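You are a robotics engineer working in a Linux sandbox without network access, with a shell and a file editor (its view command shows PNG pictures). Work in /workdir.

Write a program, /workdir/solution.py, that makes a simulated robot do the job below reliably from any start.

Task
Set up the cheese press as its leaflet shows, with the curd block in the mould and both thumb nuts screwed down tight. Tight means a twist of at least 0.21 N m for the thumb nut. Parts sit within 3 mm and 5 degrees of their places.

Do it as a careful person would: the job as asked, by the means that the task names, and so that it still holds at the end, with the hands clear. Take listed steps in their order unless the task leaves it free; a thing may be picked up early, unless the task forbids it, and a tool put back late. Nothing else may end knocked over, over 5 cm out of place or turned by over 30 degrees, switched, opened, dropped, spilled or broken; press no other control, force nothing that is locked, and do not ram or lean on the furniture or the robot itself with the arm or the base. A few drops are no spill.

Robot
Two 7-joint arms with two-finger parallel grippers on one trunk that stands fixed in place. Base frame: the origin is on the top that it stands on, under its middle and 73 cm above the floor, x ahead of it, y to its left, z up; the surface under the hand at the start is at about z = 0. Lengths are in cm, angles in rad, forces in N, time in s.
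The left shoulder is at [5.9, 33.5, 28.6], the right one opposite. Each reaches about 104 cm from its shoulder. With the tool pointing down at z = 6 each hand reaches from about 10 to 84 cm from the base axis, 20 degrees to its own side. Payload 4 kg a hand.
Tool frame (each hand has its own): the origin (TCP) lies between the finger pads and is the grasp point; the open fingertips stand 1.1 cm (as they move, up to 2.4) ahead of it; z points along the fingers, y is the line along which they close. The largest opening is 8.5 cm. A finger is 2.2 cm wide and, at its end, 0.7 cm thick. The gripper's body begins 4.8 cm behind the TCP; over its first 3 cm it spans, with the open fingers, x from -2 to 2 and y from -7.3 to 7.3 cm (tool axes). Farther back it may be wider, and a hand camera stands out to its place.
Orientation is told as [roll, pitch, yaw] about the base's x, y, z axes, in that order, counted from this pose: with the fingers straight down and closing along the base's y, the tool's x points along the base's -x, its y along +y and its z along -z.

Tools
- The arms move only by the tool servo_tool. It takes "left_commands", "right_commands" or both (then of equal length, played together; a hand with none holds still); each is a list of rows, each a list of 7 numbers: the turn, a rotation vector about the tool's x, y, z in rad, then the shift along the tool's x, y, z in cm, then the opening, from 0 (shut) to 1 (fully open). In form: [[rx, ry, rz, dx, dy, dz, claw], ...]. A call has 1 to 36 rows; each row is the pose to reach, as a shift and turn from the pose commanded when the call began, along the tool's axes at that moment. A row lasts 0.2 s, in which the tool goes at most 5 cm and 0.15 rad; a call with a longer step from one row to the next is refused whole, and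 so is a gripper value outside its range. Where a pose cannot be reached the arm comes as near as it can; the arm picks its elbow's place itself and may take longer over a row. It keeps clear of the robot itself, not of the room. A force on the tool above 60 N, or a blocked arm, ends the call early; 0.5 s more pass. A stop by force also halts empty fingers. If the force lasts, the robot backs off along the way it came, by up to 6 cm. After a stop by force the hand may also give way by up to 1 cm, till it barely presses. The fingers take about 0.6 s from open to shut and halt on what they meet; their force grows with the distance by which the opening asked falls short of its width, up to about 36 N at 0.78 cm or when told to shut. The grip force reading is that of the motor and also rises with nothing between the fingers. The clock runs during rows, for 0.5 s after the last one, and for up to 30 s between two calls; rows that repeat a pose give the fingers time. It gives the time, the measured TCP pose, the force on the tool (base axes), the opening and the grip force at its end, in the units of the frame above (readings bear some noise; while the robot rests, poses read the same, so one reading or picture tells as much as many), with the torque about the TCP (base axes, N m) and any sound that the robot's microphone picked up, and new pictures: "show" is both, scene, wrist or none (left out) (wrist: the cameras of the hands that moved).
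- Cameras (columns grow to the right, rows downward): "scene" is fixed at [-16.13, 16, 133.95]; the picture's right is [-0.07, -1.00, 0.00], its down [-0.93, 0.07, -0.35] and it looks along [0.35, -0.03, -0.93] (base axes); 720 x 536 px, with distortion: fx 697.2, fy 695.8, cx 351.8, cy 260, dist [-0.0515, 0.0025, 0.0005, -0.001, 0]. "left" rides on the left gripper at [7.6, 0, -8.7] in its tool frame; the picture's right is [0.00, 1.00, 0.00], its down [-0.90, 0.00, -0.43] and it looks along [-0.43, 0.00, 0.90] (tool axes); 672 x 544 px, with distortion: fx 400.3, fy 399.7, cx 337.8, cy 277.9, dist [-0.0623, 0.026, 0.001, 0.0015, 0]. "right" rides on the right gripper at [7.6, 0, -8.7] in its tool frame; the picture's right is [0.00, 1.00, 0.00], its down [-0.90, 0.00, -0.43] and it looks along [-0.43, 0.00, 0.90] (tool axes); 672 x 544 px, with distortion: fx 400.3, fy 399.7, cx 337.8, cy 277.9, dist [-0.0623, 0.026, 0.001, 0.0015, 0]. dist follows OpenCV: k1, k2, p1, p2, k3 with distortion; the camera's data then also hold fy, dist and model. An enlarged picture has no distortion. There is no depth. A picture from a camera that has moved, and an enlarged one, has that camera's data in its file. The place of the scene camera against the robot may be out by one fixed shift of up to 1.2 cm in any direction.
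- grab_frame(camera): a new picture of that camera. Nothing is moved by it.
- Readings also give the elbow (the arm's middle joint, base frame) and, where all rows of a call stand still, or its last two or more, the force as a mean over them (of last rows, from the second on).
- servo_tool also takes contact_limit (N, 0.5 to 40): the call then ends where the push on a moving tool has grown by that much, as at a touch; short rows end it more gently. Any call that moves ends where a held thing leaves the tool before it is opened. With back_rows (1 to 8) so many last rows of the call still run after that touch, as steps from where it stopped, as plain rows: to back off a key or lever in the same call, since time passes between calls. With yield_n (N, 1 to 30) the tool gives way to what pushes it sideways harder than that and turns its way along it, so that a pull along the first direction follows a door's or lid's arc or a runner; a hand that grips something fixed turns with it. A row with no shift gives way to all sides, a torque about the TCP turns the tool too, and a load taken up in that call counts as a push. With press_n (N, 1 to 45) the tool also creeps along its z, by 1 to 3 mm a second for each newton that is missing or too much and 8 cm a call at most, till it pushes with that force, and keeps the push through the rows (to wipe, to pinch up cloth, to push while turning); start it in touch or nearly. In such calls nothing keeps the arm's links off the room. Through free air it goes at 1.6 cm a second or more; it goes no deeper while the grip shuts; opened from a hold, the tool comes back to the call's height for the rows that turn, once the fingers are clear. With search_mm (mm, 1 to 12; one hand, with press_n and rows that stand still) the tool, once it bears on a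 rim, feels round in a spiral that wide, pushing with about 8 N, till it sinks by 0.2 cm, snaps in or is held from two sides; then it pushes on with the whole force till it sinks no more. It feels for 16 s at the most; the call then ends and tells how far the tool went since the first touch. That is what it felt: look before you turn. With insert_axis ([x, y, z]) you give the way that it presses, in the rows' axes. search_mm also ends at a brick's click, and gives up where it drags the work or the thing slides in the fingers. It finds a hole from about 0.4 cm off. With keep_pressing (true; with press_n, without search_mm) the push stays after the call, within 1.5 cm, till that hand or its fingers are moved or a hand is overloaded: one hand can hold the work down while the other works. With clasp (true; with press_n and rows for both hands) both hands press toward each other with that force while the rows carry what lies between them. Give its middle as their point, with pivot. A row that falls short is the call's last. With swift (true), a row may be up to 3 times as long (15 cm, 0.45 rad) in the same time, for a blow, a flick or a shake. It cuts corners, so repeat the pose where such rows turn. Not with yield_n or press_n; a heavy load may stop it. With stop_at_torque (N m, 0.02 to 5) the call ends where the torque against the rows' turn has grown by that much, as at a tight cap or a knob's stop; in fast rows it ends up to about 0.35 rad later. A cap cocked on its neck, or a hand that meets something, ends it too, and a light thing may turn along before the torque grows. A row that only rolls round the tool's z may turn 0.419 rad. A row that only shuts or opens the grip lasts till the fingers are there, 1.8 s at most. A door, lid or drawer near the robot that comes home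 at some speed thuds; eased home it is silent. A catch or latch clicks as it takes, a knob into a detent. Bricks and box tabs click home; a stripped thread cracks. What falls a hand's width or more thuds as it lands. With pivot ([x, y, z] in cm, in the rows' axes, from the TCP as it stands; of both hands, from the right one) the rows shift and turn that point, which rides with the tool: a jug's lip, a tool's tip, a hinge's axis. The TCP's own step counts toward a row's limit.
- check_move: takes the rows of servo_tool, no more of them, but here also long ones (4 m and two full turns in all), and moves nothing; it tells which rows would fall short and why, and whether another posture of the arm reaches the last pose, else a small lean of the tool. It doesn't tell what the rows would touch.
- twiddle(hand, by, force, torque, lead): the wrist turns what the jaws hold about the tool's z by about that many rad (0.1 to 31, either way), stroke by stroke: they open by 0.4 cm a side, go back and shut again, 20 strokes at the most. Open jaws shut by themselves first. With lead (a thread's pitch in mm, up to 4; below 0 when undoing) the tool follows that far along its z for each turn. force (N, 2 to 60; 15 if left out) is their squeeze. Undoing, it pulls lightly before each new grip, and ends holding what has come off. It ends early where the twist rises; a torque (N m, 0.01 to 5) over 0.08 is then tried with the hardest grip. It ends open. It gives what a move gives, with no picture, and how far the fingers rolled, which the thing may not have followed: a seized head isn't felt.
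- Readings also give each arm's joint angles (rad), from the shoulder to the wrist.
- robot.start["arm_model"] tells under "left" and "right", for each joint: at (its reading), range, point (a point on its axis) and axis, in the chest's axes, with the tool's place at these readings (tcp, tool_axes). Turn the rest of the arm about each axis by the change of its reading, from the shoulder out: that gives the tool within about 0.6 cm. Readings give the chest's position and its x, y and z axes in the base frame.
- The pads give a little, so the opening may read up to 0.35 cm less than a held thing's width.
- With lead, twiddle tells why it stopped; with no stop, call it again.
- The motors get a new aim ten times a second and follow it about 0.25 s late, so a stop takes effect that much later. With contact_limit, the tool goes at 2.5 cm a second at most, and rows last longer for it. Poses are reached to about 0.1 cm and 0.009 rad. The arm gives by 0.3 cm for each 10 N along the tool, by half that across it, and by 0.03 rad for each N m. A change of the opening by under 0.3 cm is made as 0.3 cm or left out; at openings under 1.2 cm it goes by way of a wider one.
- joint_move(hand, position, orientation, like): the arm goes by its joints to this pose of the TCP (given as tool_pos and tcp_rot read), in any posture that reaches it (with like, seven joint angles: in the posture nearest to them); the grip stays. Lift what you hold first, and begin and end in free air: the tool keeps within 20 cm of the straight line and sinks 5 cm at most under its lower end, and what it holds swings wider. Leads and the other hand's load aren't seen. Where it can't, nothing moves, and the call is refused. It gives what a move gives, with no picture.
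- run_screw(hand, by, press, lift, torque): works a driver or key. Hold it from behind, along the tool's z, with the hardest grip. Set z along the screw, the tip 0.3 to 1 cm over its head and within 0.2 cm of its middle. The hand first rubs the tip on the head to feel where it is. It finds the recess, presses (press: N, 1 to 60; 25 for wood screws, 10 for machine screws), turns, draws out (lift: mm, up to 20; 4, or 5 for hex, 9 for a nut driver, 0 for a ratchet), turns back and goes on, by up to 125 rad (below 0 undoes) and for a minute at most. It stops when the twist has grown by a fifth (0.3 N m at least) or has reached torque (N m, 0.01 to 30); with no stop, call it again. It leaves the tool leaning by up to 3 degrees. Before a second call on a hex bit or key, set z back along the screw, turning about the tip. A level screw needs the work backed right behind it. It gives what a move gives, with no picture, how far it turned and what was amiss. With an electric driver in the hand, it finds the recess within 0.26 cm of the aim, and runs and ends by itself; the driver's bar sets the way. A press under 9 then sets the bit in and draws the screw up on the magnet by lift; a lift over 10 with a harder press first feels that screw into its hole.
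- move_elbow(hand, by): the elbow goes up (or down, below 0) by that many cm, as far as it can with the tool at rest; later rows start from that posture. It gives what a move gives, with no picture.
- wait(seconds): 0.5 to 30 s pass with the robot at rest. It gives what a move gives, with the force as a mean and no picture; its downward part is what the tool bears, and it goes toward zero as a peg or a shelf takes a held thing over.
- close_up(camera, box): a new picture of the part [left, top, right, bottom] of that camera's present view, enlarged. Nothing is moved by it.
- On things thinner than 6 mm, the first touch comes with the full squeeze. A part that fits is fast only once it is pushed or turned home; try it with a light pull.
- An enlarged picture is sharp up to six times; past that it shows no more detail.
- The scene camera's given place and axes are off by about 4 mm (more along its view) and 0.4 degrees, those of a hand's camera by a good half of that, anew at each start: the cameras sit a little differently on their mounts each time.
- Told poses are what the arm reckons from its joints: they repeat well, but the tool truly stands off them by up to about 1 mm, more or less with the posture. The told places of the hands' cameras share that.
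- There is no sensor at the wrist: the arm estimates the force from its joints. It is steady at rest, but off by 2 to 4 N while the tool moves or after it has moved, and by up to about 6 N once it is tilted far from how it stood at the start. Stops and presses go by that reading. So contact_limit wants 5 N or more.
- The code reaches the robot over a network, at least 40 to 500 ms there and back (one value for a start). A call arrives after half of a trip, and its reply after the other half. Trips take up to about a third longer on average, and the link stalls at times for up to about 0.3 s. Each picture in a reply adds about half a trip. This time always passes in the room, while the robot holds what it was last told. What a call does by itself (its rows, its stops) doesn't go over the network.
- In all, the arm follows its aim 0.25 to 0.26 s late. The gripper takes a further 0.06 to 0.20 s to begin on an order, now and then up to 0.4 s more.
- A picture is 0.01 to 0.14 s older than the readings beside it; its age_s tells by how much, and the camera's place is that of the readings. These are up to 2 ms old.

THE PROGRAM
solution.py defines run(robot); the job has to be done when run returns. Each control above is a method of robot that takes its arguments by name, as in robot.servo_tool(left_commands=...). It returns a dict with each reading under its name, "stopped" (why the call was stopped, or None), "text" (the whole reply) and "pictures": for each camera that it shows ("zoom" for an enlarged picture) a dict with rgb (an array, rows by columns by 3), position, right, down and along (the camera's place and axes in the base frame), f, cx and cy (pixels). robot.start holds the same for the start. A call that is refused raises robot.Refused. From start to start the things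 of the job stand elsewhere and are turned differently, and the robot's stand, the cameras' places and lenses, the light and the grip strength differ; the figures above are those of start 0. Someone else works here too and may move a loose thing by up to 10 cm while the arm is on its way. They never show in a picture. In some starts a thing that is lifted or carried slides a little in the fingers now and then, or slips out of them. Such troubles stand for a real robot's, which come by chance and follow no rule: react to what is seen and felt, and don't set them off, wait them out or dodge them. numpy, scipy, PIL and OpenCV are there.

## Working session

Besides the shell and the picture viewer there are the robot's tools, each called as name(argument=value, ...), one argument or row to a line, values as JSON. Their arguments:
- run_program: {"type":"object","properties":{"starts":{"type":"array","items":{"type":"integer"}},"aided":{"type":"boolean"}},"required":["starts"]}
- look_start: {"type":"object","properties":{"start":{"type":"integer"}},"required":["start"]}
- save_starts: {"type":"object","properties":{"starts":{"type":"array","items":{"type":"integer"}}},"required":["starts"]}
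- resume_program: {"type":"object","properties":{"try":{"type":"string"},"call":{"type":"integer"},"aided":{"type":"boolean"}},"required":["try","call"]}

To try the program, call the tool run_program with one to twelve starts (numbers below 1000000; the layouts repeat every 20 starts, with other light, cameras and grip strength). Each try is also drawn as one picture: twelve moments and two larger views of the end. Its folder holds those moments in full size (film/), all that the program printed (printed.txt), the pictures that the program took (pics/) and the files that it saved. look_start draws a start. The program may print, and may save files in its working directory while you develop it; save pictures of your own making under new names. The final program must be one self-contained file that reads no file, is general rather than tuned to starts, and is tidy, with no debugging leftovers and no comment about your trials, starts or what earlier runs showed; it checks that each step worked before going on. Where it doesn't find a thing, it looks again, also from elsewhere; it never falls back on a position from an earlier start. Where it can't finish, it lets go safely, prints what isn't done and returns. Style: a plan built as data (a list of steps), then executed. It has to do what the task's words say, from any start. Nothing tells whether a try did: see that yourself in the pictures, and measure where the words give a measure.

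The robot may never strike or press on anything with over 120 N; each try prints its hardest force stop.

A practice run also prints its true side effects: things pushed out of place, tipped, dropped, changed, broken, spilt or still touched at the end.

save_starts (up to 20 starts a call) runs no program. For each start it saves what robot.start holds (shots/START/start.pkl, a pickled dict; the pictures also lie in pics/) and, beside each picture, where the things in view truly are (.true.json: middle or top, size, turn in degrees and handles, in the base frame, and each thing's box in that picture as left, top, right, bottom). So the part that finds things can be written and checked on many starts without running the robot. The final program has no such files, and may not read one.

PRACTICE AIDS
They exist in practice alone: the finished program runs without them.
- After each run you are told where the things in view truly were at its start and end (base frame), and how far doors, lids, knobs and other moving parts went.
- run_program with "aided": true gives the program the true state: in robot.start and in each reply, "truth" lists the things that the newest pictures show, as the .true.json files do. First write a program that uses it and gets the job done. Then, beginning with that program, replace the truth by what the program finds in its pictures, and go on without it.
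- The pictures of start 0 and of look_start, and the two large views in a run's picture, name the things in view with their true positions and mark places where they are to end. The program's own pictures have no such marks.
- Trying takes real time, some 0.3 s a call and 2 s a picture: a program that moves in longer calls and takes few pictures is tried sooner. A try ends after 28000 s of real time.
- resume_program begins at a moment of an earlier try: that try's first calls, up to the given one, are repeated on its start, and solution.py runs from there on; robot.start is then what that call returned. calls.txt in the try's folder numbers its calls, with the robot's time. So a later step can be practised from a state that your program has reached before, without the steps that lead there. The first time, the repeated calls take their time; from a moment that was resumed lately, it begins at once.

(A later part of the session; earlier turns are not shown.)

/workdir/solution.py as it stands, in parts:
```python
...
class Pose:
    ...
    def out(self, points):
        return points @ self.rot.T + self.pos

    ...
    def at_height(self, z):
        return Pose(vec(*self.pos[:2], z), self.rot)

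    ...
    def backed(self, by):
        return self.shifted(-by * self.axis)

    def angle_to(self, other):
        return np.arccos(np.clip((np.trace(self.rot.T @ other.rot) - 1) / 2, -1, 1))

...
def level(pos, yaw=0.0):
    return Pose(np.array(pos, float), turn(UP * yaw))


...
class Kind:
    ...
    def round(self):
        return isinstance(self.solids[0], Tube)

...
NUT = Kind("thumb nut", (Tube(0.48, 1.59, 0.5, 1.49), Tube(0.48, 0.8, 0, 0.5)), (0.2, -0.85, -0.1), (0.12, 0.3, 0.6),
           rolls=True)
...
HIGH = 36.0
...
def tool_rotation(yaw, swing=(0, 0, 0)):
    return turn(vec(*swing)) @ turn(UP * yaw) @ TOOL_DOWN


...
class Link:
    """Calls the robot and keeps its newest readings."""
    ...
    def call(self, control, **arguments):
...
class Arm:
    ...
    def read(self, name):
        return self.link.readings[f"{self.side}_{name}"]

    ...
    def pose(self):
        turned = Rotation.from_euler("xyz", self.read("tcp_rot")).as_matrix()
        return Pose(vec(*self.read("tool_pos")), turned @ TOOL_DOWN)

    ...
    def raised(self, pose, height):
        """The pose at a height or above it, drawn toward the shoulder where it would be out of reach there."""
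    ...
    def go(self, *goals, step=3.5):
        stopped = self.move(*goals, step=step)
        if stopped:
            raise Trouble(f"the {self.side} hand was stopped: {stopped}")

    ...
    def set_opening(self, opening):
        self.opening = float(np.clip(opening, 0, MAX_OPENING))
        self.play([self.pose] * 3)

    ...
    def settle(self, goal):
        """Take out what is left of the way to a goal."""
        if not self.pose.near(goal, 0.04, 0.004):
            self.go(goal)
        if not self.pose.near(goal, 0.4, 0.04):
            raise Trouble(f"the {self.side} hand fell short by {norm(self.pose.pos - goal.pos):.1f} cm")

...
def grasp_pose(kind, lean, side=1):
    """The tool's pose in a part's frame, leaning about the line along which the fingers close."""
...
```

run_program(
  starts=[100,101,102,103,104,105,106,107,108,109,110,111],
)

```text
start 100: the program ran to its end; ended at 1547 s after 425 calls; force stops 0; side effects: none; picture: runs/044_start100/film.png
truly, at the start (base frame, cm): whey dish middle [46.8, 36.3, 1.9], turned 77.0 degrees; draining stand middle [25.3, 31.6, 2.2], turned 148.0 degrees; cheese mould middle [45.5, -1.5, 3.8], turned -90.0 degrees; curd block middle [40.2, -13.9, 3.0], turned -169.0 degrees; mould lid middle [36.5, -1.5, 2.4], turned -90.0 degrees; pressing block middle [57.5, -15.8, 1.9], turned -104.0 degrees; cross bar middle [25.5, 14.0, 3.0], turned -90.0 degrees; spacer collar middle [29.5, -6.5, 1.6], turned -90.0 degrees; thumb nut middle [17.3, -6.8, 0.8], turned 125.0 degrees; thumb nut middle [18.9, -13.8, 0.8], turned 45.0 degrees; cheese press base middle [40.5, 14.0, 10.3], turned -90.0 degrees; blue work board middle [37.0, 14.0, 1.1], turned -90.0 degrees; cheese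 press leaflet middle [64.5, 14.0, 13.3], turned -90.0 degrees; lid middle [66.5, 56.0, 16.7], turned -90.0 degrees; glass storage jar middle [66.5, 56.0, 8.2], turned -90.0 degrees; teal t-shirt middle [38.8, -31.1, 3.2], its own corners (two of the hem, then the upper outer ends) [[30.9, -31.5, 0.1], [38.1, -30.7, 0.1], [43.7, -40.9, 0.1], [33.3, -23.4, 0.1]], the middle of its top edge [47.2, -33.3, 0.5], 20% lying open
truly, at the end (base frame, cm): whey dish middle [40.6, 13.9, 4.8], turned 62.0 degrees; draining stand middle [40.5, 14.1, 5.5], turned 13.0 degrees; cheese mould middle [40.5, 14.1, 7.6], turned -76.0 degrees; mould lid middle [40.5, 14.0, 10.2], turned -45.0 degrees; pressing block middle [40.4, 14.0, 12.4], turned -35.0 degrees; cross bar middle [40.4, 14.0, 15.2], turned -90.0 degrees; spacer collar middle [40.5, 21.3, 16.6], turned 48.0 degrees; spacer collar middle [40.4, 6.9, 16.7], turned -55.0 degrees; thumb nut middle [40.4, 6.8, 18.0], turned 109.0 degrees; thumb nut middle [40.5, 21.2, 17.9], turned -119.0 degrees; teal t-shirt middle [38.8, -31.1, 3.2], its own corners (two of the hem, then the upper outer ends) [[30.9, -31.5, 0.1], [38.1, -30.7, 0.1], [43.7, -40.9, 0.1], [33.3, -23.4, 0.1]], the middle of its top edge [47.2, -33.3, 0.5], 20% lying open; red napkin middle [36.5, 64.8, 1.7], its own corners [[34.4, 75.2, 0.1], [27.2, 63.5, 0.5], [35.6, 50.4, 2.6], [46.7, 70.4, 0.1]], 35% lying open; lid middle [66.5, -43.0, 16.7], turned -90.0 degrees; lid middle [66.5, -28.0, 16.7], turned -90.0 degrees
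thumb nut onto a rod: the left hand was stopped: stopped in row 11 (left hand): the held thing left the tool; the commanded pose is now the measured one
The cheese press is set up and both thumb nuts are tight.

start 101: the program ran to its end; ended at 1615 s after 460 calls; force stops 0; side effects: none; picture: runs/044_start101/film.png
truly, at the start (base frame, cm): whey dish middle [36.2, 45.7, 1.9], turned -80.0 degrees; draining stand middle [22.6, 44.5, 2.2], turned 66.0 degrees; cheese mould middle [47.9, 7.9, 3.8], turned -56.0 degrees; curd block middle [42.4, -2.8, 3.0], turned -170.0 degrees; mould lid middle [36.5, 8.5, 2.4], turned -90.0 degrees; pressing block middle [34.2, -5.6, 3.0], turned 6.0 degrees; cross bar middle [25.5, 24.0, 3.0], turned -90.0 degrees; spacer collar middle [30.2, 35.3, 1.6], turned -77.0 degrees; spacer collar middle [29.5, 3.5, 1.6], turned -90.0 degrees; thumb nut middle [20.9, 3.3, 1.8], turned -40.0 degrees; thumb nut middle [19.5, -7.3, 0.9], turned 107.0 degrees; lid middle [66.5, 66.0, 16.7], turned -90.0 degrees; glass storage jar middle [66.5, 66.0, 8.2], turned -90.0 degrees; lid middle [66.5, 81.0, 16.7], turned -90.0 degrees; cheese press leaflet middle [64.5, 24.0, 13.3], turned -90.0 degrees; red napkin middle [36.5, 74.8, 1.7], its own corners [[34.4, 85.2, 0.1], [27.2, 73.5, 0.5], [35.6, 60.4, 2.6], [46.7, 80.4, 0.1]], 35% lying open
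truly, at the end (base frame, cm): whey dish middle [40.4, 23.9, 4.8], turned -95.0 degrees; draining stand middle [40.6, 23.9, 5.5], turned -26.0 degrees; cheese mould middle [40.6, 24.0, 7.6], turned -71.0 degrees; mould lid middle [40.4, 24.0, 10.2], turned -75.0 degrees; pressing block middle [40.4, 24.0, 12.4], turned -102.0 degrees; cross bar middle [40.5, 24.1, 15.2], turned -91.0 degrees; spacer collar middle [40.4, 16.8, 16.7], turned -133.0 degrees; spacer collar middle [40.5, 31.3, 16.6], turned -66.0 degrees; thumb nut middle [40.5, 16.8, 18.0], turned 4.0 degrees; thumb nut middle [40.5, 31.2, 17.9], turned 43.0 degrees; teal t-shirt middle [38.8, -21.1, 3.2], its own corners (two of the hem, then the upper outer ends) [[30.9, -21.5, 0.1], [38.1, -20.7, 0.1], [43.7, -30.9, 0.1], [33.3, -13.4, 0.1]], the middle of its top edge [47.2, -23.3, 0.5], 20% lying open; red napkin middle [36.5, 74.8, 1.7], its own corners [[34.4, 85.2, 0.1], [27.2, 73.5, 0.5], [35.6, 60.4, 2.6], [46.7, 80.4, 0.1]], 35% lying open; lid middle [66.5, 66.0, 16.7], turned -90.0 degrees
pressing block over the lid's knob: the left hand was stopped: stopped in row 7 (left hand): the held thing left the tool; the commanded pose is now the measured one
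pressing block over the lid's knob: the pressing block has slipped
The cheese press is set up and both thumb nuts are tight.

start 102: the program ran to its end; ended at 1467 s after 414 calls; force stops 0; side effects: none; picture: runs/044_start102/film.png
truly, at the start (base frame, cm): whey dish middle [45.6, 36.3, 1.9], turned 5.0 degrees; draining stand middle [25.4, 32.4, 2.2], turned 150.0 degrees; cheese mould middle [49.6, -0.6, 3.8], turned -164.0 degrees; curd block middle [44.0, -15.9, 3.0], turned 88.0 degrees; mould lid middle [36.5, -1.5, 2.4], turned -90.0 degrees; pressing block middle [32.8, -11.9, 3.0], turned 116.0 degrees; cross bar middle [25.5, 14.0, 3.0], turned -90.0 degrees; spacer collar middle [12.3, 1.6, 0.6], turned -116.0 degrees; spacer collar middle [30.7, -6.9, 1.6], turned 178.0 degrees; thumb nut middle [24.2, -6.0, 1.8], turned -90.0 degrees; thumb nut middle [15.1, -12.6, 0.8], turned 159.0 degrees; lid middle [66.5, 56.0, 16.7], turned -90.0 degrees; lid middle [66.5, -28.0, 16.7], turned -90.0 degrees; teal t-shirt middle [38.8, -31.0, 3.2], its own corners (two of the hem, then the upper outer ends) [[30.9, -31.5, 0.1], [38.1, -30.7, 0.1], [43.7, -40.9, 0.1], [33.3, -23.4, 0.1]], the middle of its top edge [47.2, -33.3, 0.5], 20% lying open; glass storage jar middle [66.5, -28.0, 8.2], turned -90.0 degrees; glass storage jar middle [66.5, 56.0, 8.2], turned -90.0 degrees
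truly, at the end (base frame, cm): whey dish middle [40.5, 14.0, 4.8], turned -11.0 degrees; draining stand middle [40.4, 14.1, 5.5], turned 34.0 degrees; cheese mould middle [40.5, 14.0, 7.6], turned -148.0 degrees; mould lid middle [40.6, 14.1, 10.2], turned -60.0 degrees; pressing block middle [40.5, 14.0, 12.4], turned 117.0 degrees; cross bar middle [40.4, 14.0, 15.2], turned -90.0 degrees; spacer collar middle [40.5, 21.3, 16.6], turned -128.0 degrees; spacer collar middle [40.5, 6.8, 16.7], turned -148.0 degrees; thumb nut middle [40.5, 6.8, 18.0], turned -60.0 degrees; thumb nut middle [40.5, 21.2, 17.9], turned -106.0 degrees; teal t-shirt middle [38.8, -31.0, 3.2], its own corners (two of the hem, then the upper outer ends) [[30.9, -31.5, 0.1], [38.1, -30.7, 0.1], [43.7, -40.9, 0.1], [33.3, -23.4, 0.1]], the middle of its top edge [47.2, -33.3, 0.5], 20% lying open; red napkin middle [36.5, 64.8, 1.7], its own corners [[34.4, 75.2, 0.1], [27.1, 63.6, 0.5], [35.6, 50.4, 2.6], [46.7, 70.4, 0.1]], 35% lying open; lid middle [66.5, 56.0, 16.7], turned -90.0 degrees; lid middle [66.5, -43.0, 16.7], turned -90.0 degrees; lid middle [66.5, 71.0, 16.7], turned -90.0 degrees
thumb nut onto a rod: the left hand was stopped: stopped in row 6 (left hand): the held thing left the tool; the commanded pose is now the measured one
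The cheese press is set up and both thumb nuts are tight.

start 103: the program ran to its end; ended at 1519 s after 380 calls; force stops 0; side effects: none; picture: runs/044_start103/film.png
truly, at the start (base frame, cm): whey dish middle [44.5, 34.0, 1.9], turned -90.0 degrees; draining stand middle [27.5, 34.8, 2.2], turned -7.0 degrees; cheese mould middle [48.9, -2.6, 3.8], turned -27.0 degrees; curd block middle [36.1, -14.0, 3.0], turned 166.0 degrees; mould lid middle [37.4, -4.7, 2.4], turned 8.0 degrees; pressing block middle [53.2, -14.9, 3.0], turned -166.0 degrees; cross bar middle [25.5, 14.0, 3.0], turned -90.0 degrees; spacer collar middle [14.2, 5.8, 0.6], turned -81.0 degrees; spacer collar middle [13.1, -6.6, 0.6], turned -115.0 degrees; thumb nut middle [25.0, -7.4, 1.8], turned 93.0 degrees; thumb nut middle [17.3, -20.1, 0.8], turned -107.0 degrees; cheese press base middle [40.5, 14.0, 10.3], turned -90.0 degrees; lid middle [66.5, -28.0, 16.7], turned -90.0 degrees; cheese press leaflet middle [64.5, 14.0, 13.3], turned -90.0 degrees; blue work board middle [37.0, 14.0, 1.1], turned -90.0 degrees; teal t-shirt middle [38.8, -31.1, 3.2], its own corners (two of the hem, then the upper outer ends) [[30.9, -31.5, 0.1], [38.1, -30.7, 0.1], [43.7, -40.9, 0.1], [33.3, -23.4, 0.1]], the middle of its top edge [47.2, -33.3, 0.5], 20% lying open
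truly, at the end (base frame, cm): whey dish middle [40.5, 14.0, 4.8], turned -90.0 degrees; draining stand middle [40.5, 13.9, 5.5], turned -67.0 degrees; cheese mould middle [40.6, 13.9, 7.6], turned -27.0 degrees; mould lid middle [40.5, 14.0, 10.2], turned -66.0 degrees; pressing block middle [40.4, 14.0, 12.4], turned -136.0 degrees; cross bar middle [40.4, 14.1, 15.2], turned -90.0 degrees; spacer collar middle [40.4, 21.3, 16.6], turned 160.0 degrees; spacer collar middle [40.4, 6.8, 16.7], turned -69.0 degrees; thumb nut middle [40.4, 6.8, 18.0], turned 125.0 degrees; thumb nut middle [40.5, 21.2, 17.9], turned -68.0 degrees; teal t-shirt middle [38.8, -31.1, 3.2], its own corners (two of the hem, then the upper outer ends) [[30.9, -31.5, 0.1], [38.1, -30.7, 0.1], [43.7, -40.9, 0.1], [33.3, -23.4, 0.1]], the middle of its top edge [47.2, -33.3, 0.5], 20% lying open; red napkin middle [36.5, 64.8, 1.7], its own corners [[34.4, 75.2, 0.1], [27.2, 63.5, 0.5], [35.6, 50.4, 2.6], [46.7, 70.4, 0.1]], 35% lying open; lid middle [66.5, -28.0, 16.7], turned -90.0 degrees
The cheese press is set up and both thumb nuts are tight.

start 104: the program ran to its end; ended at 1446 s after 386 calls; force stops 0; side effects: none; picture: runs/044_start104/film.png
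truly, at the start (base frame, cm): whey dish middle [39.5, 29.0, 1.9], turned -90.0 degrees; draining stand middle [23.1, 34.8, 2.2], turned 168.0 degrees; cheese mould middle [42.3, -9.5, 3.8], turned -147.0 degrees; curd block middle [39.1, -18.2, 3.0], turned -166.0 degrees; mould lid middle [31.5, -6.5, 2.4], turned -90.0 degrees; pressing block middle [29.6, -14.3, 3.0], turned 104.0 degrees; cross bar middle [20.5, 9.0, 3.0], turned -90.0 degrees; spacer collar middle [25.1, -8.8, 1.6], turned 171.0 degrees; spacer collar middle [19.1, -10.7, 1.6], turned -57.0 degrees; thumb nut middle [12.5, -11.7, 0.8], turned 102.0 degrees; thumb nut middle [14.7, -17.2, 1.0], turned 22.0 degrees; cheese press leaflet middle [59.5, 9.0, 13.3], turned -90.0 degrees; lid middle [61.5, -33.0, 16.7], turned -90.0 degrees; cheese press base middle [35.5, 9.0, 10.3], turned -90.0 degrees; lid middle [61.5, 51.0, 16.7], turned -90.0 degrees; teal t-shirt middle [33.8, -36.0, 3.2], its own corners (two of the hem, then the upper outer ends) [[25.9, -36.5, 0.1], [33.1, -35.7, 0.1], [38.7, -45.9, 0.1], [28.3, -28.4, 0.1]], the middle of its top edge [42.2, -38.3, 0.5], 20% lying open
truly, at the end (base frame, cm): whey dish middle [35.5, 9.0, 4.8], turned -90.0 degrees; draining stand middle [35.6, 9.0, 5.5], turned 146.0 degrees; cheese mould middle [35.6, 9.1, 7.6], turned -147.0 degrees; mould lid middle [35.5, 9.0, 10.2], turned -74.0 degrees; pressing block middle [35.5, 9.1, 12.4], turned -134.0 degrees; cross bar middle [35.4, 9.1, 15.2], turned -90.0 degrees; spacer collar middle [35.3, 1.8, 16.7], turned -172.0 degrees; spacer collar middle [35.6, 16.3, 16.6], turned -8.0 degrees; thumb nut middle [35.5, 16.2, 17.9], turned -138.0 degrees; thumb nut middle [35.4, 1.8, 18.0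], turned 150.0 degrees; teal t-shirt middle [33.8, -36.0, 3.2], its own corners (two of the hem, then the upper outer ends) [[25.9, -36.5, 0.1], [33.1, -35.7, 0.1], [38.7, -45.9, 0.1], [28.3, -28.4, 0.1]], the middle of its top edge [42.2, -38.3, 0.5], 20% lying open; red napkin middle [31.5, 59.8, 1.7], its own corners [[29.4, 70.2, 0.1], [22.1, 58.6, 0.5], [30.6, 45.4, 2.6], [41.7, 65.4, 0.1]], 35% lying open; lid middle [61.5, -33.0, 16.7], turned -90.0 degrees; lid middle [61.5, 51.0, 16.7], turned -90.0 degrees; lid middle [61.5, 66.0, 16.7], turned -90.0 degrees; glass storage jar middle [61.5, -33.0, 8.2], turned -90.0 degrees
The cheese press is set up and both thumb nuts are tight.

start 105: the program ran to its end; ended at 1895 s after 481 calls; force stops 0; side effects: none; picture: runs/044_start105/film.png
truly, at the start (base frame, cm): whey dish middle [39.5, 29.0, 1.9], turned -90.0 degrees; draining stand middle [21.9, 31.0, 2.2], turned -90.0 degrees; cheese mould middle [40.5, -6.5, 3.8], turned -90.0 degrees; curd block middle [36.2, -17.6, 3.0], turned 123.0 degrees; mould lid middle [31.5, -6.5, 2.4], turned -90.0 degrees; pressing block middle [52.6, -15.7, 1.9], turned 95.0 degrees; cross bar middle [20.5, 9.0, 3.0], turned -90.0 degrees; spacer collar middle [22.6, -6.1, 1.6], turned 162.0 degrees; spacer collar middle [24.5, -11.5, 1.6], turned -90.0 degrees; thumb nut middle [11.8, -11.3, 0.8], turned 7.0 degrees; thumb nut middle [14.2, -21.1, 0.9], turned -6.0 degrees; lid middle [61.5, -33.0, 16.7], turned -90.0 degrees; cheese press leaflet middle [59.5, 9.0, 13.3], turned -90.0 degrees; cheese press base middle [35.5, 9.0, 10.3], turned -90.0 degrees; teal t-shirt middle [33.8, -36.1, 3.2], its own corners (two of the hem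, then the upper outer ends) [[25.9, -36.5, 0.1], [33.1, -35.7, 0.1], [38.7, -45.9, 0.1], [28.3, -28.4, 0.1]], the middle of its top edge [42.2, -38.3, 0.5], 20% lying open; glass storage jar middle [61.5, -33.0, 8.2], turned -90.0 degrees
truly, at the end (base frame, cm): whey dish middle [35.4, 9.0, 4.8], turned -75.0 degrees; draining stand middle [35.6, 9.0, 5.5], turned -119.0 degrees; cheese mould middle [35.5, 9.0, 7.6], turned -90.0 degrees; mould lid middle [35.6, 9.0, 10.2], turned -59.0 degrees; pressing block middle [35.5, 9.0, 12.4], turned 106.0 degrees; cross bar middle [35.5, 9.1, 15.2], turned -90.0 degrees; spacer collar middle [35.4, 1.9, 16.7], turned 176.0 degrees; spacer collar middle [35.5, 16.2, 16.6], turned -55.0 degrees; thumb nut middle [35.5, 16.2, 17.9], turned 146.0 degrees; thumb nut middle [35.5, 1.8, 18.0], turned -64.0 degrees; teal t-shirt middle [33.8, -36.1, 3.2], its own corners (two of the hem, then the upper outer ends) [[25.9, -36.5, 0.1], [33.1, -35.7, 0.1], [38.7, -45.9, 0.1], [28.3, -28.4, 0.1]], the middle of its top edge [42.2, -38.3, 0.5], 20% lying open; red napkin middle [31.5, 59.8, 1.7], its own corners [[29.4, 70.2, 0.1], [22.2, 58.5, 0.5], [30.6, 45.4, 2.6], [41.7, 65.4, 0.1]], 35% lying open; lid middle [61.5, -33.0, 16.7], turned -90.0 degrees; lid middle [61.5, 51.0, 16.7], turned -90.0 degrees; lid middle [61.5, 66.0, 16.7], turned -90.0 degrees; glass storage jar middle [61.5, -33.0, 8.2], turned -90.0 degrees
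draining stand into the dish: the draining stand is not between the fingers
The cheese press is set up and both thumb nuts are tight.

start 106: the program ran to its end; ended at 1456 s after 381 calls; force stops 0; side effects: none; picture: runs/044_start106/film.png
truly, at the start (base frame, cm): whey dish middle [46.7, 41.9, 1.9], turned 1.0 degrees; draining stand middle [29.8, 53.3, 2.2], turned 29.0 degrees; cheese mould middle [44.4, 6.3, 3.8], turned -170.0 degrees; curd block middle [51.2, -4.7, 3.0], turned 17.0 degrees; mould lid middle [36.5, 8.5, 2.4], turned -90.0 degrees; pressing block middle [40.4, -1.5, 3.0], turned 134.0 degrees; cross bar middle [25.5, 24.0, 3.0], turned -90.0 degrees; spacer collar middle [23.8, 10.4, 1.6], turned 25.0 degrees; spacer collar middle [29.5, 3.5, 1.6], turned -90.0 degrees; thumb nut middle [24.2, 4.0, 1.8], turned -90.0 degrees; thumb nut middle [16.7, 2.1, 0.8], turned -138.0 degrees; lid middle [66.5, 66.0, 16.7], turned -90.0 degrees; teal t-shirt middle [38.8, -21.0, 3.2], its own corners (two of the hem, then the upper outer ends) [[30.9, -21.5, 0.1], [38.1, -20.7, 0.1], [43.7, -30.9, 0.1], [33.3, -13.4, 0.1]], the middle of its top edge [47.2, -23.3, 0.5], 20% lying open; lid middle [66.5, -18.0, 16.7], turned -90.0 degrees; glass storage jar middle [66.5, 66.0, 8.2], turned -90.0 degrees; cheese press base middle [40.5, 24.0, 10.3], turned -90.0 degrees
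truly, at the end (base frame, cm): whey dish middle [40.4, 24.1, 4.8], turned -76.0 degrees; draining stand middle [40.5, 24.0, 5.5], turned -61.0 degrees; cheese mould middle [40.6, 24.0, 7.6], turned -170.0 degrees; mould lid middle [40.5, 24.0, 10.2], turned -75.0 degrees; pressing block middle [40.5, 24.0, 12.4], turned 148.0 degrees; cross bar middle [40.4, 24.0, 15.2], turned -90.0 degrees; spacer collar middle [40.4, 16.9, 16.7], turned -61.0 degrees; spacer collar middle [40.4, 31.2, 16.6], turned -45.0 degrees; thumb nut middle [40.5, 31.2, 17.9], turned 96.0 degrees; thumb nut middle [40.5, 16.8, 18.0], turned -48.0 degrees; teal t-shirt middle [38.8, -21.0, 3.2], its own corners (two of the hem, then the upper outer ends) [[30.9, -21.5, 0.1], [38.1, -20.7, 0.1], [43.7, -30.9, 0.1], [33.3, -13.4, 0.1]], the middle of its top edge [47.2, -23.3, 0.5], 20% lying open; red napkin middle [36.5, 74.8, 1.7], its own corners [[34.4, 85.2, 0.1], [27.1, 73.6, 0.5], [35.6, 60.4, 2.6], [46.7, 80.4, 0.1]], 35% lying open; lid middle [66.5, -33.0, 16.7], turned -90.0 degrees; lid middle [66.5, 66.0, 16.7], turned -90.0 degrees
The cheese press is set up and both thumb nuts are tight.

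start 107: the program ran to its end; ended at 1495 s after 400 calls; force stops 0; side effects: none; picture: runs/044_start107/film.png
truly, at the start (base frame, cm): whey dish middle [47.7, 29.6, 1.9], turned -10.0 degrees; draining stand middle [28.5, 33.0, 2.2], turned -108.0 degrees; cheese mould middle [45.5, -6.5, 3.8], turned -90.0 degrees; curd block middle [34.6, -19.6, 3.0], turned -12.0 degrees; mould lid middle [36.5, -6.5, 2.4], turned -90.0 degrees; pressing block middle [56.8, -20.4, 1.9], turned 78.0 degrees; cross bar middle [25.5, 9.0, 3.0], turned -90.0 degrees; spacer collar middle [31.3, -5.5, 1.6], turned -94.0 degrees; spacer collar middle [29.5, -11.5, 1.6], turned -90.0 degrees; thumb nut middle [24.2, -11.0, 1.8], turned -90.0 degrees; thumb nut middle [17.4, -17.9, 0.8], turned -117.0 degrees; cheese press base middle [40.5, 9.0, 10.3], turned -90.0 degrees; blue work board middle [37.0, 9.0, 1.1], turned -90.0 degrees; cheese press leaflet middle [64.5, 9.0, 13.3], turned -90.0 degrees; lid middle [66.5, -33.0, 16.7], turned -90.0 degrees; teal t-shirt middle [38.8, -36.0, 3.2], its own corners (two of the hem, then the upper outer ends) [[30.9, -36.5, 0.1], [38.1, -35.7, 0.1], [43.7, -45.9, 0.1], [33.3, -28.4, 0.1]], the middle of its top edge [47.2, -38.3, 0.5], 20% lying open
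truly, at the end (base frame, cm): whey dish middle [40.5, 9.1, 4.8], turned -37.0 degrees; draining stand middle [40.6, 9.0, 5.5], turned 131.0 degrees; cheese mould middle [40.6, 9.0, 7.6], turned -76.0 degrees; mould lid middle [40.5, 9.0, 10.2], turned -60.0 degrees; pressing block middle [40.6, 9.1, 12.4], turned 168.0 degrees; cross bar middle [40.5, 9.0, 15.2], turned -90.0 degrees; spacer collar middle [40.4, 1.9, 16.7], turned -121.0 degrees; spacer collar middle [40.5, 16.3, 16.6], turned 172.0 degrees; thumb nut middle [40.5, 16.2, 17.9], turned 75.0 degrees; thumb nut middle [40.5, 1.8, 18.0], turned -134.0 degrees; teal t-shirt middle [38.8, -36.0, 3.2], its own corners (two of the hem, then the upper outer ends) [[30.9, -36.5, 0.1], [38.1, -35.7, 0.1], [43.7, -45.9, 0.1], [33.3, -28.4, 0.1]], the middle of its top edge [47.2, -38.3, 0.5], 20% lying open; red napkin middle [36.5, 59.8, 1.7], its own corners [[34.4, 70.2, 0.1], [27.1, 58.6, 0.5], [35.6, 45.4, 2.6], [46.7, 65.4, 0.1]], 35% lying open; lid middle [66.5, -33.0, 16.7], turned -90.0 degrees; lid middle [66.5, -48.0, 16.7], turned -90.0 degrees
The cheese press is set up and both thumb nuts are tight.

start 108: the program ran to its end; ended at 1498 s after 382 calls; force stops 0; side effects: none; picture: runs/044_start108/film.png
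truly, at the start (base frame, cm): whey dish middle [44.5, 34.0, 1.9], turned -90.0 degrees; draining stand middle [22.8, 35.9, 2.2], turned -33.0 degrees; cheese mould middle [48.3, -6.8, 3.8], turned -146.0 degrees; curd block middle [43.4, -16.4, 3.0], turned 116.0 degrees; mould lid middle [37.3, -1.6, 2.4], turned -63.0 degrees; pressing block middle [34.3, -16.1, 3.0], turned -62.0 degrees; cross bar middle [25.5, 14.0, 3.0], turned -90.0 degrees; spacer collar middle [30.1, 10.5, 1.6], turned -130.0 degrees; spacer collar middle [29.5, -6.5, 1.6], turned -90.0 degrees; thumb nut middle [16.1, -5.0, 0.8], turned -2.0 degrees; thumb nut middle [26.9, -12.6, 1.8], turned 30.0 degrees; lid middle [66.5, -28.0, 16.7], turned -90.0 degrees; cheese press base middle [40.5, 14.0, 10.3], turned -90.0 degrees; blue work board middle [37.0, 14.0, 1.1], turned -90.0 degrees; teal t-shirt middle [38.8, -31.0, 3.2], its own corners (two of the hem, then the upper outer ends) [[30.9, -31.5, 0.1], [38.1, -30.7, 0.1], [43.7, -40.9, 0.1], [33.3, -23.4, 0.1]], the middle of its top edge [47.2, -33.3, 0.5], 20% lying open; glass storage jar middle [66.5, -28.0, 8.2], turned -90.0 degrees
truly, at the end (base frame, cm): whey dish middle [40.5, 13.9, 4.8], turned -90.0 degrees; draining stand middle [40.5, 13.9, 5.5], turned -109.0 degrees; cheese mould middle [40.5, 14.0, 7.6], turned -146.0 degrees; mould lid middle [40.5, 13.9, 10.2], turned -18.0 degrees; pressing block middle [40.6, 13.9, 12.4], turned 72.0 degrees; cross bar middle [40.5, 14.0, 15.2], turned -90.0 degrees; spacer collar middle [40.4, 6.9, 16.7], turned -136.0 degrees; spacer collar middle [40.5, 21.2, 16.6], turned -41.0 degrees; thumb nut middle [40.5, 21.2, 17.9], turned 161.0 degrees; thumb nut middle [40.5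, 6.8, 18.0], turned 59.0 degrees; teal t-shirt middle [38.8, -31.0, 3.2], its own corners (two of the hem, then the upper outer ends) [[30.9, -31.5, 0.1], [38.1, -30.7, 0.1], [43.7, -40.9, 0.1], [33.3, -23.4, 0.1]], the middle of its top edge [47.2, -33.3, 0.5], 20% lying open; red napkin middle [36.5, 64.8, 1.7], its own corners [[34.4, 75.2, 0.1], [27.1, 63.6, 0.5], [35.6, 50.4, 2.6], [46.7, 70.4, 0.1]], 35% lying open; lid middle [66.5, 56.0, 16.7], turned -90.0 degrees
The cheese press is set up and both thumb nuts are tight.

start 109: the program ran to its end; ended at 1360 s after 380 calls; force stops 0; side effects: none; picture: runs/044_start109/film.png
truly, at the start (base frame, cm): whey dish middle [43.0, 43.4, 1.9], turned -173.0 degrees; draining stand middle [30.8, 47.2, 2.2], turned 11.0 degrees; cheese mould middle [49.6, 8.8, 3.8], turned 179.0 degrees; curd block middle [48.3, -0.3, 3.0], turned 34.0 degrees; mould lid middle [37.9, 7.0, 2.4], turned 77.0 degrees; pressing block middle [35.3, -2.9, 3.0], turned -123.0 degrees; cross bar middle [25.5, 24.0, 3.0], turned -90.0 degrees; spacer collar middle [21.5, 9.7, 1.6], turned -123.0 degrees; spacer collar middle [29.5, 3.5, 1.6], turned -90.0 degrees; thumb nut middle [24.2, 4.0, 1.8], turned -90.0 degrees; thumb nut middle [27.2, -7.5, 1.8], turned 178.0 degrees; cheese press leaflet middle [64.5, 24.0, 13.3], turned -90.0 degrees; cheese press base middle [40.5, 24.0, 10.3], turned -90.0 degrees; lid middle [66.5, 66.0, 16.7], turned -90.0 degrees; teal t-shirt middle [38.8, -21.1, 3.2], its own corners (two of the hem, then the upper outer ends) [[30.9, -21.5, 0.1], [38.1, -20.7, 0.1], [43.7, -30.9, 0.1], [33.3, -13.4, 0.1]], the middle of its top edge [47.2, -23.3, 0.5], 20% lying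 open; blue work board middle [37.0, 24.0, 1.1], turned -90.0 degrees
truly, at the end (base frame, cm): whey dish middle [40.4, 23.9, 4.8], turned 173.0 degrees; draining stand middle [40.5, 24.0, 5.5], turned -49.0 degrees; cheese mould middle [40.5, 24.1, 7.6], turned 164.0 degrees; mould lid middle [40.5, 24.0, 10.2], turned 77.0 degrees; pressing block middle [40.5, 24.0, 12.4], turned -124.0 degrees; cross bar middle [40.5, 24.0, 15.2], turned -90.0 degrees; spacer collar middle [40.4, 16.9, 16.7], turned -60.0 degrees; spacer collar middle [40.5, 31.2, 16.6], turned -46.0 degrees; thumb nut middle [40.5, 16.8, 18.0], turned -45.0 degrees; thumb nut middle [40.5, 31.2, 17.9], turned 24.0 degrees; teal t-shirt middle [38.8, -21.1, 3.2], its own corners (two of the hem, then the upper outer ends) [[30.9, -21.5, 0.1], [38.1, -20.7, 0.1], [43.7, -30.9, 0.1], [33.3, -13.4, 0.1]], the middle of its top edge [47.2, -23.3, 0.5], 20% lying open; red napkin middle [36.5, 74.8, 1.7], its own corners [[34.4, 85.2, 0.1], [27.2, 73.5, 0.5], [35.6, 60.4, 2.6], [46.7, 80.4, 0.1]], 35% lying open; lid middle [66.5, 66.0, 16.7], turned -90.0 degrees
The cheese press is set up and both thumb nuts are tight.

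start 110: the program ran to its end; ended at 1488 s after 419 calls; force stops 0; side effects: none; picture: runs/044_start110/film.png
truly, at the start (base frame, cm): whey dish middle [42.2, 44.1, 1.9], turned 101.0 degrees; draining stand middle [21.9, 44.9, 2.2], turned -100.0 degrees; cheese mould middle [47.1, 8.6, 3.8], turned -7.0 degrees; curd block middle [48.2, -2.4, 3.0], turned -66.0 degrees; mould lid middle [36.5, 8.5, 2.4], turned -90.0 degrees; pressing block middle [36.8, -5.1, 3.0], turned -90.0 degrees; cross bar middle [25.5, 24.0, 3.0], turned -90.0 degrees; spacer collar middle [12.0, 11.7, 0.6], turned -90.0 degrees; spacer collar middle [23.7, 2.8, 1.6], turned -21.0 degrees; thumb nut middle [16.9, 3.0, 0.8], turned 83.0 degrees; thumb nut middle [25.5, -6.9, 1.8], turned 31.0 degrees; teal t-shirt middle [38.8, -21.0, 3.2], its own corners (two of the hem, then the upper outer ends) [[30.9, -21.5, 0.1], [38.1, -20.7, 0.1], [43.7, -30.9, 0.1], [33.3, -13.4, 0.1]], the middle of its top edge [47.2, -23.3, 0.5], 20% lying open; lid middle [66.5, -18.0, 16.7], turned -90.0 degrees; lid middle [66.5, 66.0, 16.7], turned -90.0 degrees; cheese press leaflet middle [64.5, 24.0, 13.3], turned -90.0 degrees; cheese press base middle [40.5, 24.0, 10.3], turned -90.0 degrees
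truly, at the end (base frame, cm): whey dish middle [40.5, 24.0, 4.8], turned 83.0 degrees; draining stand middle [40.5, 24.0, 5.5], turned 172.0 degrees; cheese mould middle [40.5, 24.1, 7.6], turned -19.0 degrees; mould lid middle [40.4, 24.0, 10.2], turned -89.0 degrees; pressing block middle [40.3, 24.0, 12.4], turned -76.0 degrees; cross bar middle [40.5, 24.1, 15.2], turned -90.0 degrees; spacer collar middle [40.4, 31.2, 16.6], turned 176.0 degrees; spacer collar middle [40.3, 16.8, 16.7], turned -127.0 degrees; thumb nut middle [40.5, 31.3, 17.9], turned -146.0 degrees; thumb nut middle [40.4, 16.9, 18.0], turned 76.0 degrees; teal t-shirt middle [38.8, -21.0, 3.2], its own corners (two of the hem, then the upper outer ends) [[30.9, -21.5, 0.1], [38.1, -20.7, 0.1], [43.7, -30.9, 0.1], [33.3, -13.4, 0.1]], the middle of its top edge [47.2, -23.3, 0.5], 20% lying open; red napkin middle [36.5, 74.8, 1.7], its own corners [[34.4, 85.2, 0.1], [27.1, 73.6, 0.5], [35.6, 60.4, 2.6], [46.7, 80.4, 0.1]], 35% lying open
curd block into the mould: the curd block is not between the fingers
The cheese press is set up and both thumb nuts are tight.

start 111: the program ran to its end; ended at 1477 s after 414 calls; force stops 0; side effects: none; picture: runs/044_start111/film.png
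truly, at the start (base frame, cm): whey dish middle [34.6, 32.8, 1.9], turned -94.0 degrees; draining stand middle [21.5, 34.4, 2.2], turned -171.0 degrees; cheese mould middle [40.5, -1.5, 3.8], turned -90.0 degrees; curd block middle [49.6, -14.8, 2.7], turned -64.0 degrees; mould lid middle [45.7, 9.0, 2.4], turned -88.0 degrees; pressing block middle [41.5, -11.9, 3.0], turned -44.0 degrees; cross bar middle [20.5, 14.0, 3.0], turned -90.0 degrees; spacer collar middle [10.0, 2.6, 0.6], turned 160.0 degrees; spacer collar middle [25.4, -7.3, 1.6], turned 86.0 degrees; thumb nut middle [16.1, -6.4, 1.8], turned 50.0 degrees; thumb nut middle [12.9, -21.3, 0.8], turned 15.0 degrees; cheese press leaflet middle [59.5, 14.0, 13.3], turned -90.0 degrees; cheese press base middle [35.5, 14.0, 10.3], turned -90.0 degrees; lid middle [61.5, 56.0, 16.7], turned -90.0 degrees; blue work board middle [32.0, 14.0, 1.1], turned -90.0 degrees; glass storage jar middle [61.5, 56.0, 8.2], turned -90.0 degrees
truly, at the end (base frame, cm): whey dish middle [35.5, 14.1, 4.8], turned -149.0 degrees; draining stand middle [35.4, 14.0, 5.5], turned 178.0 degrees; cheese mould middle [35.5, 14.0, 7.6], turned -74.0 degrees; mould lid middle [35.5, 14.1, 10.2], turned 153.0 degrees; pressing block middle [35.5, 14.1, 12.4], turned -44.0 degrees; cross bar middle [35.4, 14.1, 15.2], turned -90.0 degrees; spacer collar middle [35.4, 6.8, 16.7], turned -93.0 degrees; spacer collar middle [35.5, 21.2, 16.6], turned 134.0 degrees; thumb nut middle [35.5, 6.8, 18.0], turned 95.0 degrees; thumb nut middle [35.5, 21.2, 17.9], turned 14.0 degrees; teal t-shirt middle [33.8, -31.0, 3.2], its own corners (two of the hem, then the upper outer ends) [[25.9, -31.5, 0.1], [33.1, -30.7, 0.1], [38.7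, -40.9, 0.1], [28.3, -23.4, 0.1]], the middle of its top edge [42.2, -33.3, 0.5], 20% lying open; red napkin middle [31.5, 64.8, 1.7], its own corners [[29.4, 75.2, 0.1], [22.1, 63.6, 0.5], [30.6, 50.4, 2.6], [41.7, 70.4, 0.1]], 35% lying open; lid middle [61.5, 56.0, 16.7], turned -90.0 degrees; lid middle [61.5, -28.0, 16.7], turned -90.0 degrees; lid middle [61.5, 71.0, 16.7], turned -90.0 degrees; glass storage jar middle [61.5, 56.0, 8.2], turned -90.0 degrees
pressing block over the lid's knob: the pressing block is not between the fingers
The cheese press is set up and both thumb nuts are tight.
```

View /workdir/runs/044_start101/film.png

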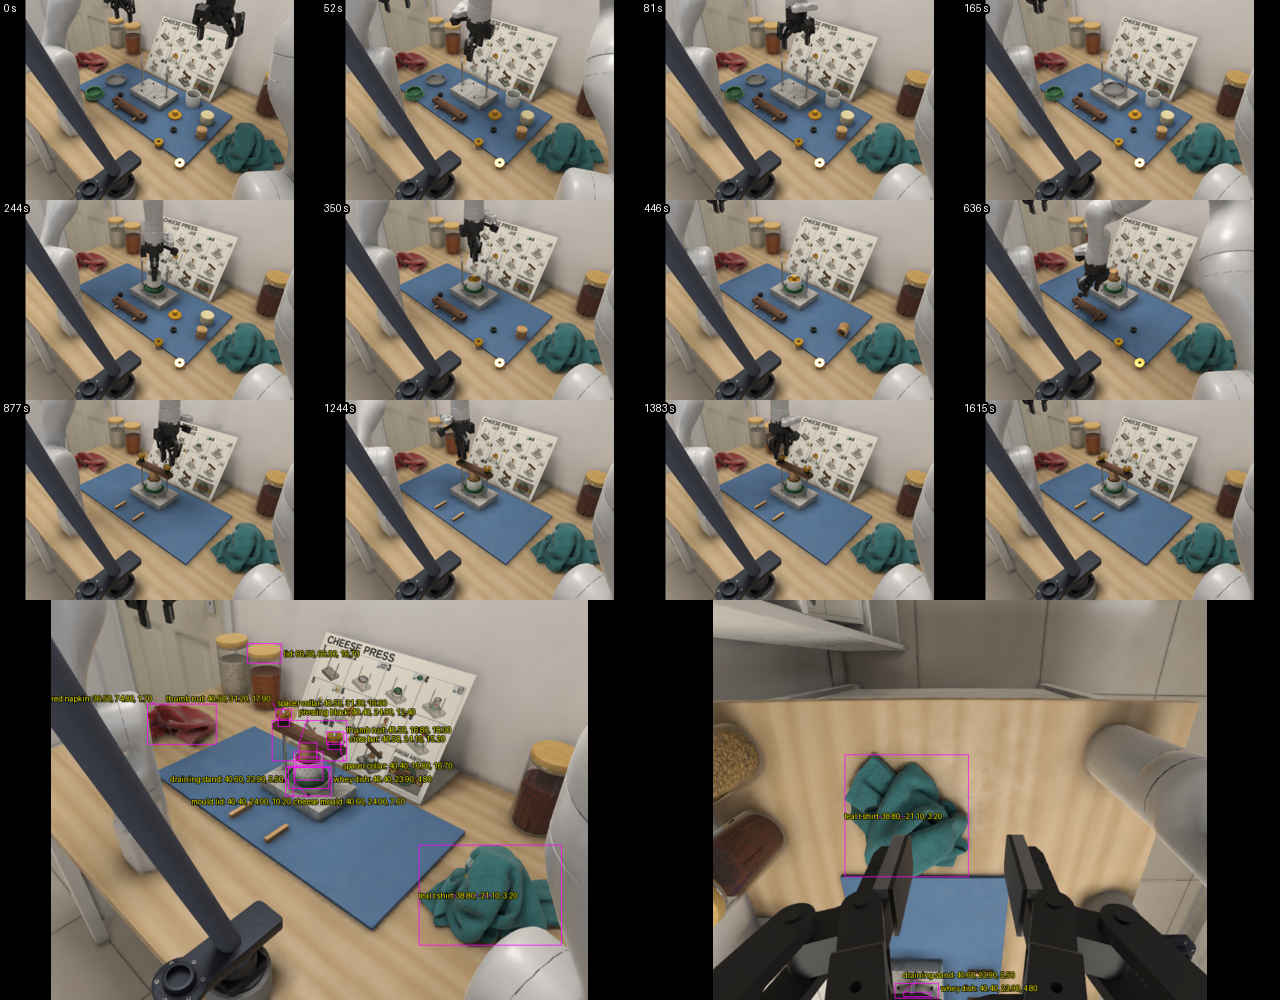

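```bash
cd /workdir && ls runs/044_start101 runs/044_start101/film && grep -n twiddle runs/044_start101/calls.txt | cut -c1-330 | tail -24; cat runs/044_start101/printed.txt | cut -c1-200
```

```text
runs/044_start101:
calls.txt
film
film.png
pics
printed.txt
solution.py

runs/044_start101/film:
00_0s.png
01_52s.png
02_81s.png
03_165s.png
04_244s.png
05_350s.png
06_446s.png
07_636s.png
08_877s.png
09_1244s.png
10_1383s.png
11_1615s.png
336:336 930.7 s twiddle
347:347 1007.1 s twiddle
359:359 1071.4 s twiddle
378:378 1165.6 s twiddle
389:389 1243.6 s twiddle
401:401 1306.6 s twiddle
416:416 1336.1 s twiddle
417:417 1357.6 s twiddle
418:418 1383.1 s twiddle
419:419 1396.4 s twiddle
420:420 1419.7 s twiddle
430:430 1460.5 s twiddle
431:431 1473.8 s twiddle
432:432 1484.5 s twiddle
444:444 1526.2 s twiddle
445:445 1539.2 s twiddle
446:446 1550.8 s twiddle
454:454 1577.6 s twiddle
455:455 1590.5 s twiddle
456:456 1601.2 s twiddle
pressing block over the lid's knob: the left hand was stopped: stopped in row 7 (left hand): the held thing left the tool; the commanded pose is now the measured one
pressing block over the lid's knob: the pressing block has slipped
The cheese press is set up and both thumb nuts are tight.
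```

```bash
cd /workdir && cp solution.py /workdir/dev/final_v1.py && tail -3 runs/044_start101/calls.txt && cat > /tmp/gauge.py <<'EOF'

def run(robot):
    import pickle
    st=pickle.loads(_ST)
    for k,v in st.items(): robot.start.setdefault(k,v)
    link=Link(robot); arm=Arm(link,'left')
    for x,y,z in _NUTS:
        tool=level((x,y,z-0.75),np.radians(0))@grasp_pose(NUT,0)
        tool=min((Pose(tool.pos,tool_rotation(a)) for a in np.radians((0,180))),key=arm.strain)
        arm.opening=4.9
        arm.go(arm.raised(arm.pose,HIGH),tool.at_height(HIGH),tool.backed(3)); arm.go(tool,step=0.5); arm.settle(tool)
        arm.set_opening(0)
        t0=link.call('wait',seconds=1)['left_wrist_torque'][2]; out=[]
        for k in range(14):
            link.call('servo_tool',left_commands=[[0,0,0.012,0,0,0,0]]*3)
            out.append((round(float(tool.angle_to(arm.pose)),3),round(arm.read('wrist_torque')[2]-t0,2)))
        print('nut',y,'grip',arm.read('grasp_force'),out)
        arm.set_opening(4.9); arm.go(arm.pose.backed(8),step=1)
EOF
python - <<'EOF'
import pickle
st=pickle.load(open('/workdir/shots/19/start.pkl','rb'))
open('/tmp/gauge.py','a').write(f"\n_ST={pickle.dumps({k:st[k] for k in ('arm_model','chest position')})!r}\n_NUTS=[(40.5,16.8,18.0),(40.5,31.2,17.9)]\n")
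EOF
cat src/*.py /tmp/gauge.py > solution.py && python -m py_compile solution.py
```

```text
458 1611.6 s servo_tool
459 1613.9 s servo_tool
460 1614.9 s servo_tool
```

resume_program(
  try="runs/044_start101",
  call=460,
)

```text
start 101: the program ran to its end; ended at 1680 s after 42 calls; force stops 0; side effects: none; picture: runs/045_start101/film.png
truly, at the start (base frame, cm): whey dish middle [36.2, 45.7, 1.9], turned -80.0 degrees; draining stand middle [22.6, 44.5, 2.2], turned 66.0 degrees; cheese mould middle [47.9, 7.9, 3.8], turned -56.0 degrees; curd block middle [42.4, -2.8, 3.0], turned -170.0 degrees; mould lid middle [36.5, 8.5, 2.4], turned -90.0 degrees; pressing block middle [34.2, -5.6, 3.0], turned 6.0 degrees; cross bar middle [25.5, 24.0, 3.0], turned -90.0 degrees; spacer collar middle [30.2, 35.3, 1.6], turned -77.0 degrees; spacer collar middle [29.5, 3.5, 1.6], turned -90.0 degrees; thumb nut middle [20.9, 3.3, 1.8], turned -40.0 degrees; thumb nut middle [19.5, -7.3, 0.9], turned 107.0 degrees; lid middle [66.5, 66.0, 16.7], turned -90.0 degrees; glass storage jar middle [66.5, 66.0, 8.2], turned -90.0 degrees; lid middle [66.5, 81.0, 16.7], turned -90.0 degrees; cheese press leaflet middle [64.5, 24.0, 13.3], turned -90.0 degrees; red napkin middle [36.5, 74.8, 1.7], its own corners [[34.4, 85.2, 0.1], [27.2, 73.5, 0.5], [35.6, 60.4, 2.6], [46.7, 80.4, 0.1]], 35% lying open
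truly, at the end (base frame, cm): whey dish middle [40.4, 23.9, 4.8], turned -95.0 degrees; draining stand middle [40.6, 23.9, 5.5], turned -26.0 degrees; cheese mould middle [40.5, 24.0, 7.6], turned -71.0 degrees; mould lid middle [40.4, 24.0, 10.2], turned -76.0 degrees; pressing block middle [40.4, 24.0, 12.4], turned -102.0 degrees; cross bar middle [40.4, 24.1, 15.2], turned -91.0 degrees; spacer collar middle [40.4, 16.8, 16.7], turned -133.0 degrees; spacer collar middle [40.5, 31.3, 16.6], turned -66.0 degrees; thumb nut middle [40.4, 16.8, 18.0], turned 4.0 degrees; thumb nut middle [40.5, 31.2, 17.9], turned 41.0 degrees; cheese press base middle [40.5, 24.0, 10.3], turned -90.0 degrees; blue work board middle [37.0, 24.0, 1.1], turned -90.0 degrees; cheese press leaflet middle [64.5, 24.0, 13.3], turned -90.0 degrees; teal t-shirt middle [38.8, -21.1, 3.2], its own corners (two of the hem, then the upper outer ends) [[30.9, -21.5, 0.1], [38.1, -20.7, 0.1], [43.7, -30.9, 0.1], [33.3, -13.4, 0.1]], the middle of its top edge [47.2, -23.3, 0.5], 20% lying open; lid middle [66.5, 66.0, 16.7], turned -90.0 degrees
nut 16.8 grip 24.9 [(0.009, 0.16), (0.021, 0.09), (0.033, 0.15), (0.042, 0.08), (0.058, 0.04), (0.063, 0.0), (0.084, -0.18), (0.091, -0.16), (0.105, -0.04), (0.119, -0.01), (0.13, -0.04), (0.142, -0.02), (0.15, -0.02), (0.164, 0.2)]
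nut 31.2 grip 24.3 [(0.011, 0.31), (0.018, 0.27), (0.032, 0.44), (0.043, 0.54), (0.054, 0.49), (0.065, 0.5), (0.076, 0.58), (0.09, 0.59), (0.1, 0.53), (0.11, 0.79), (0.121, 0.82), (0.139, 0.64), (0.145, 0.56), (0.155, 0.62)]
```

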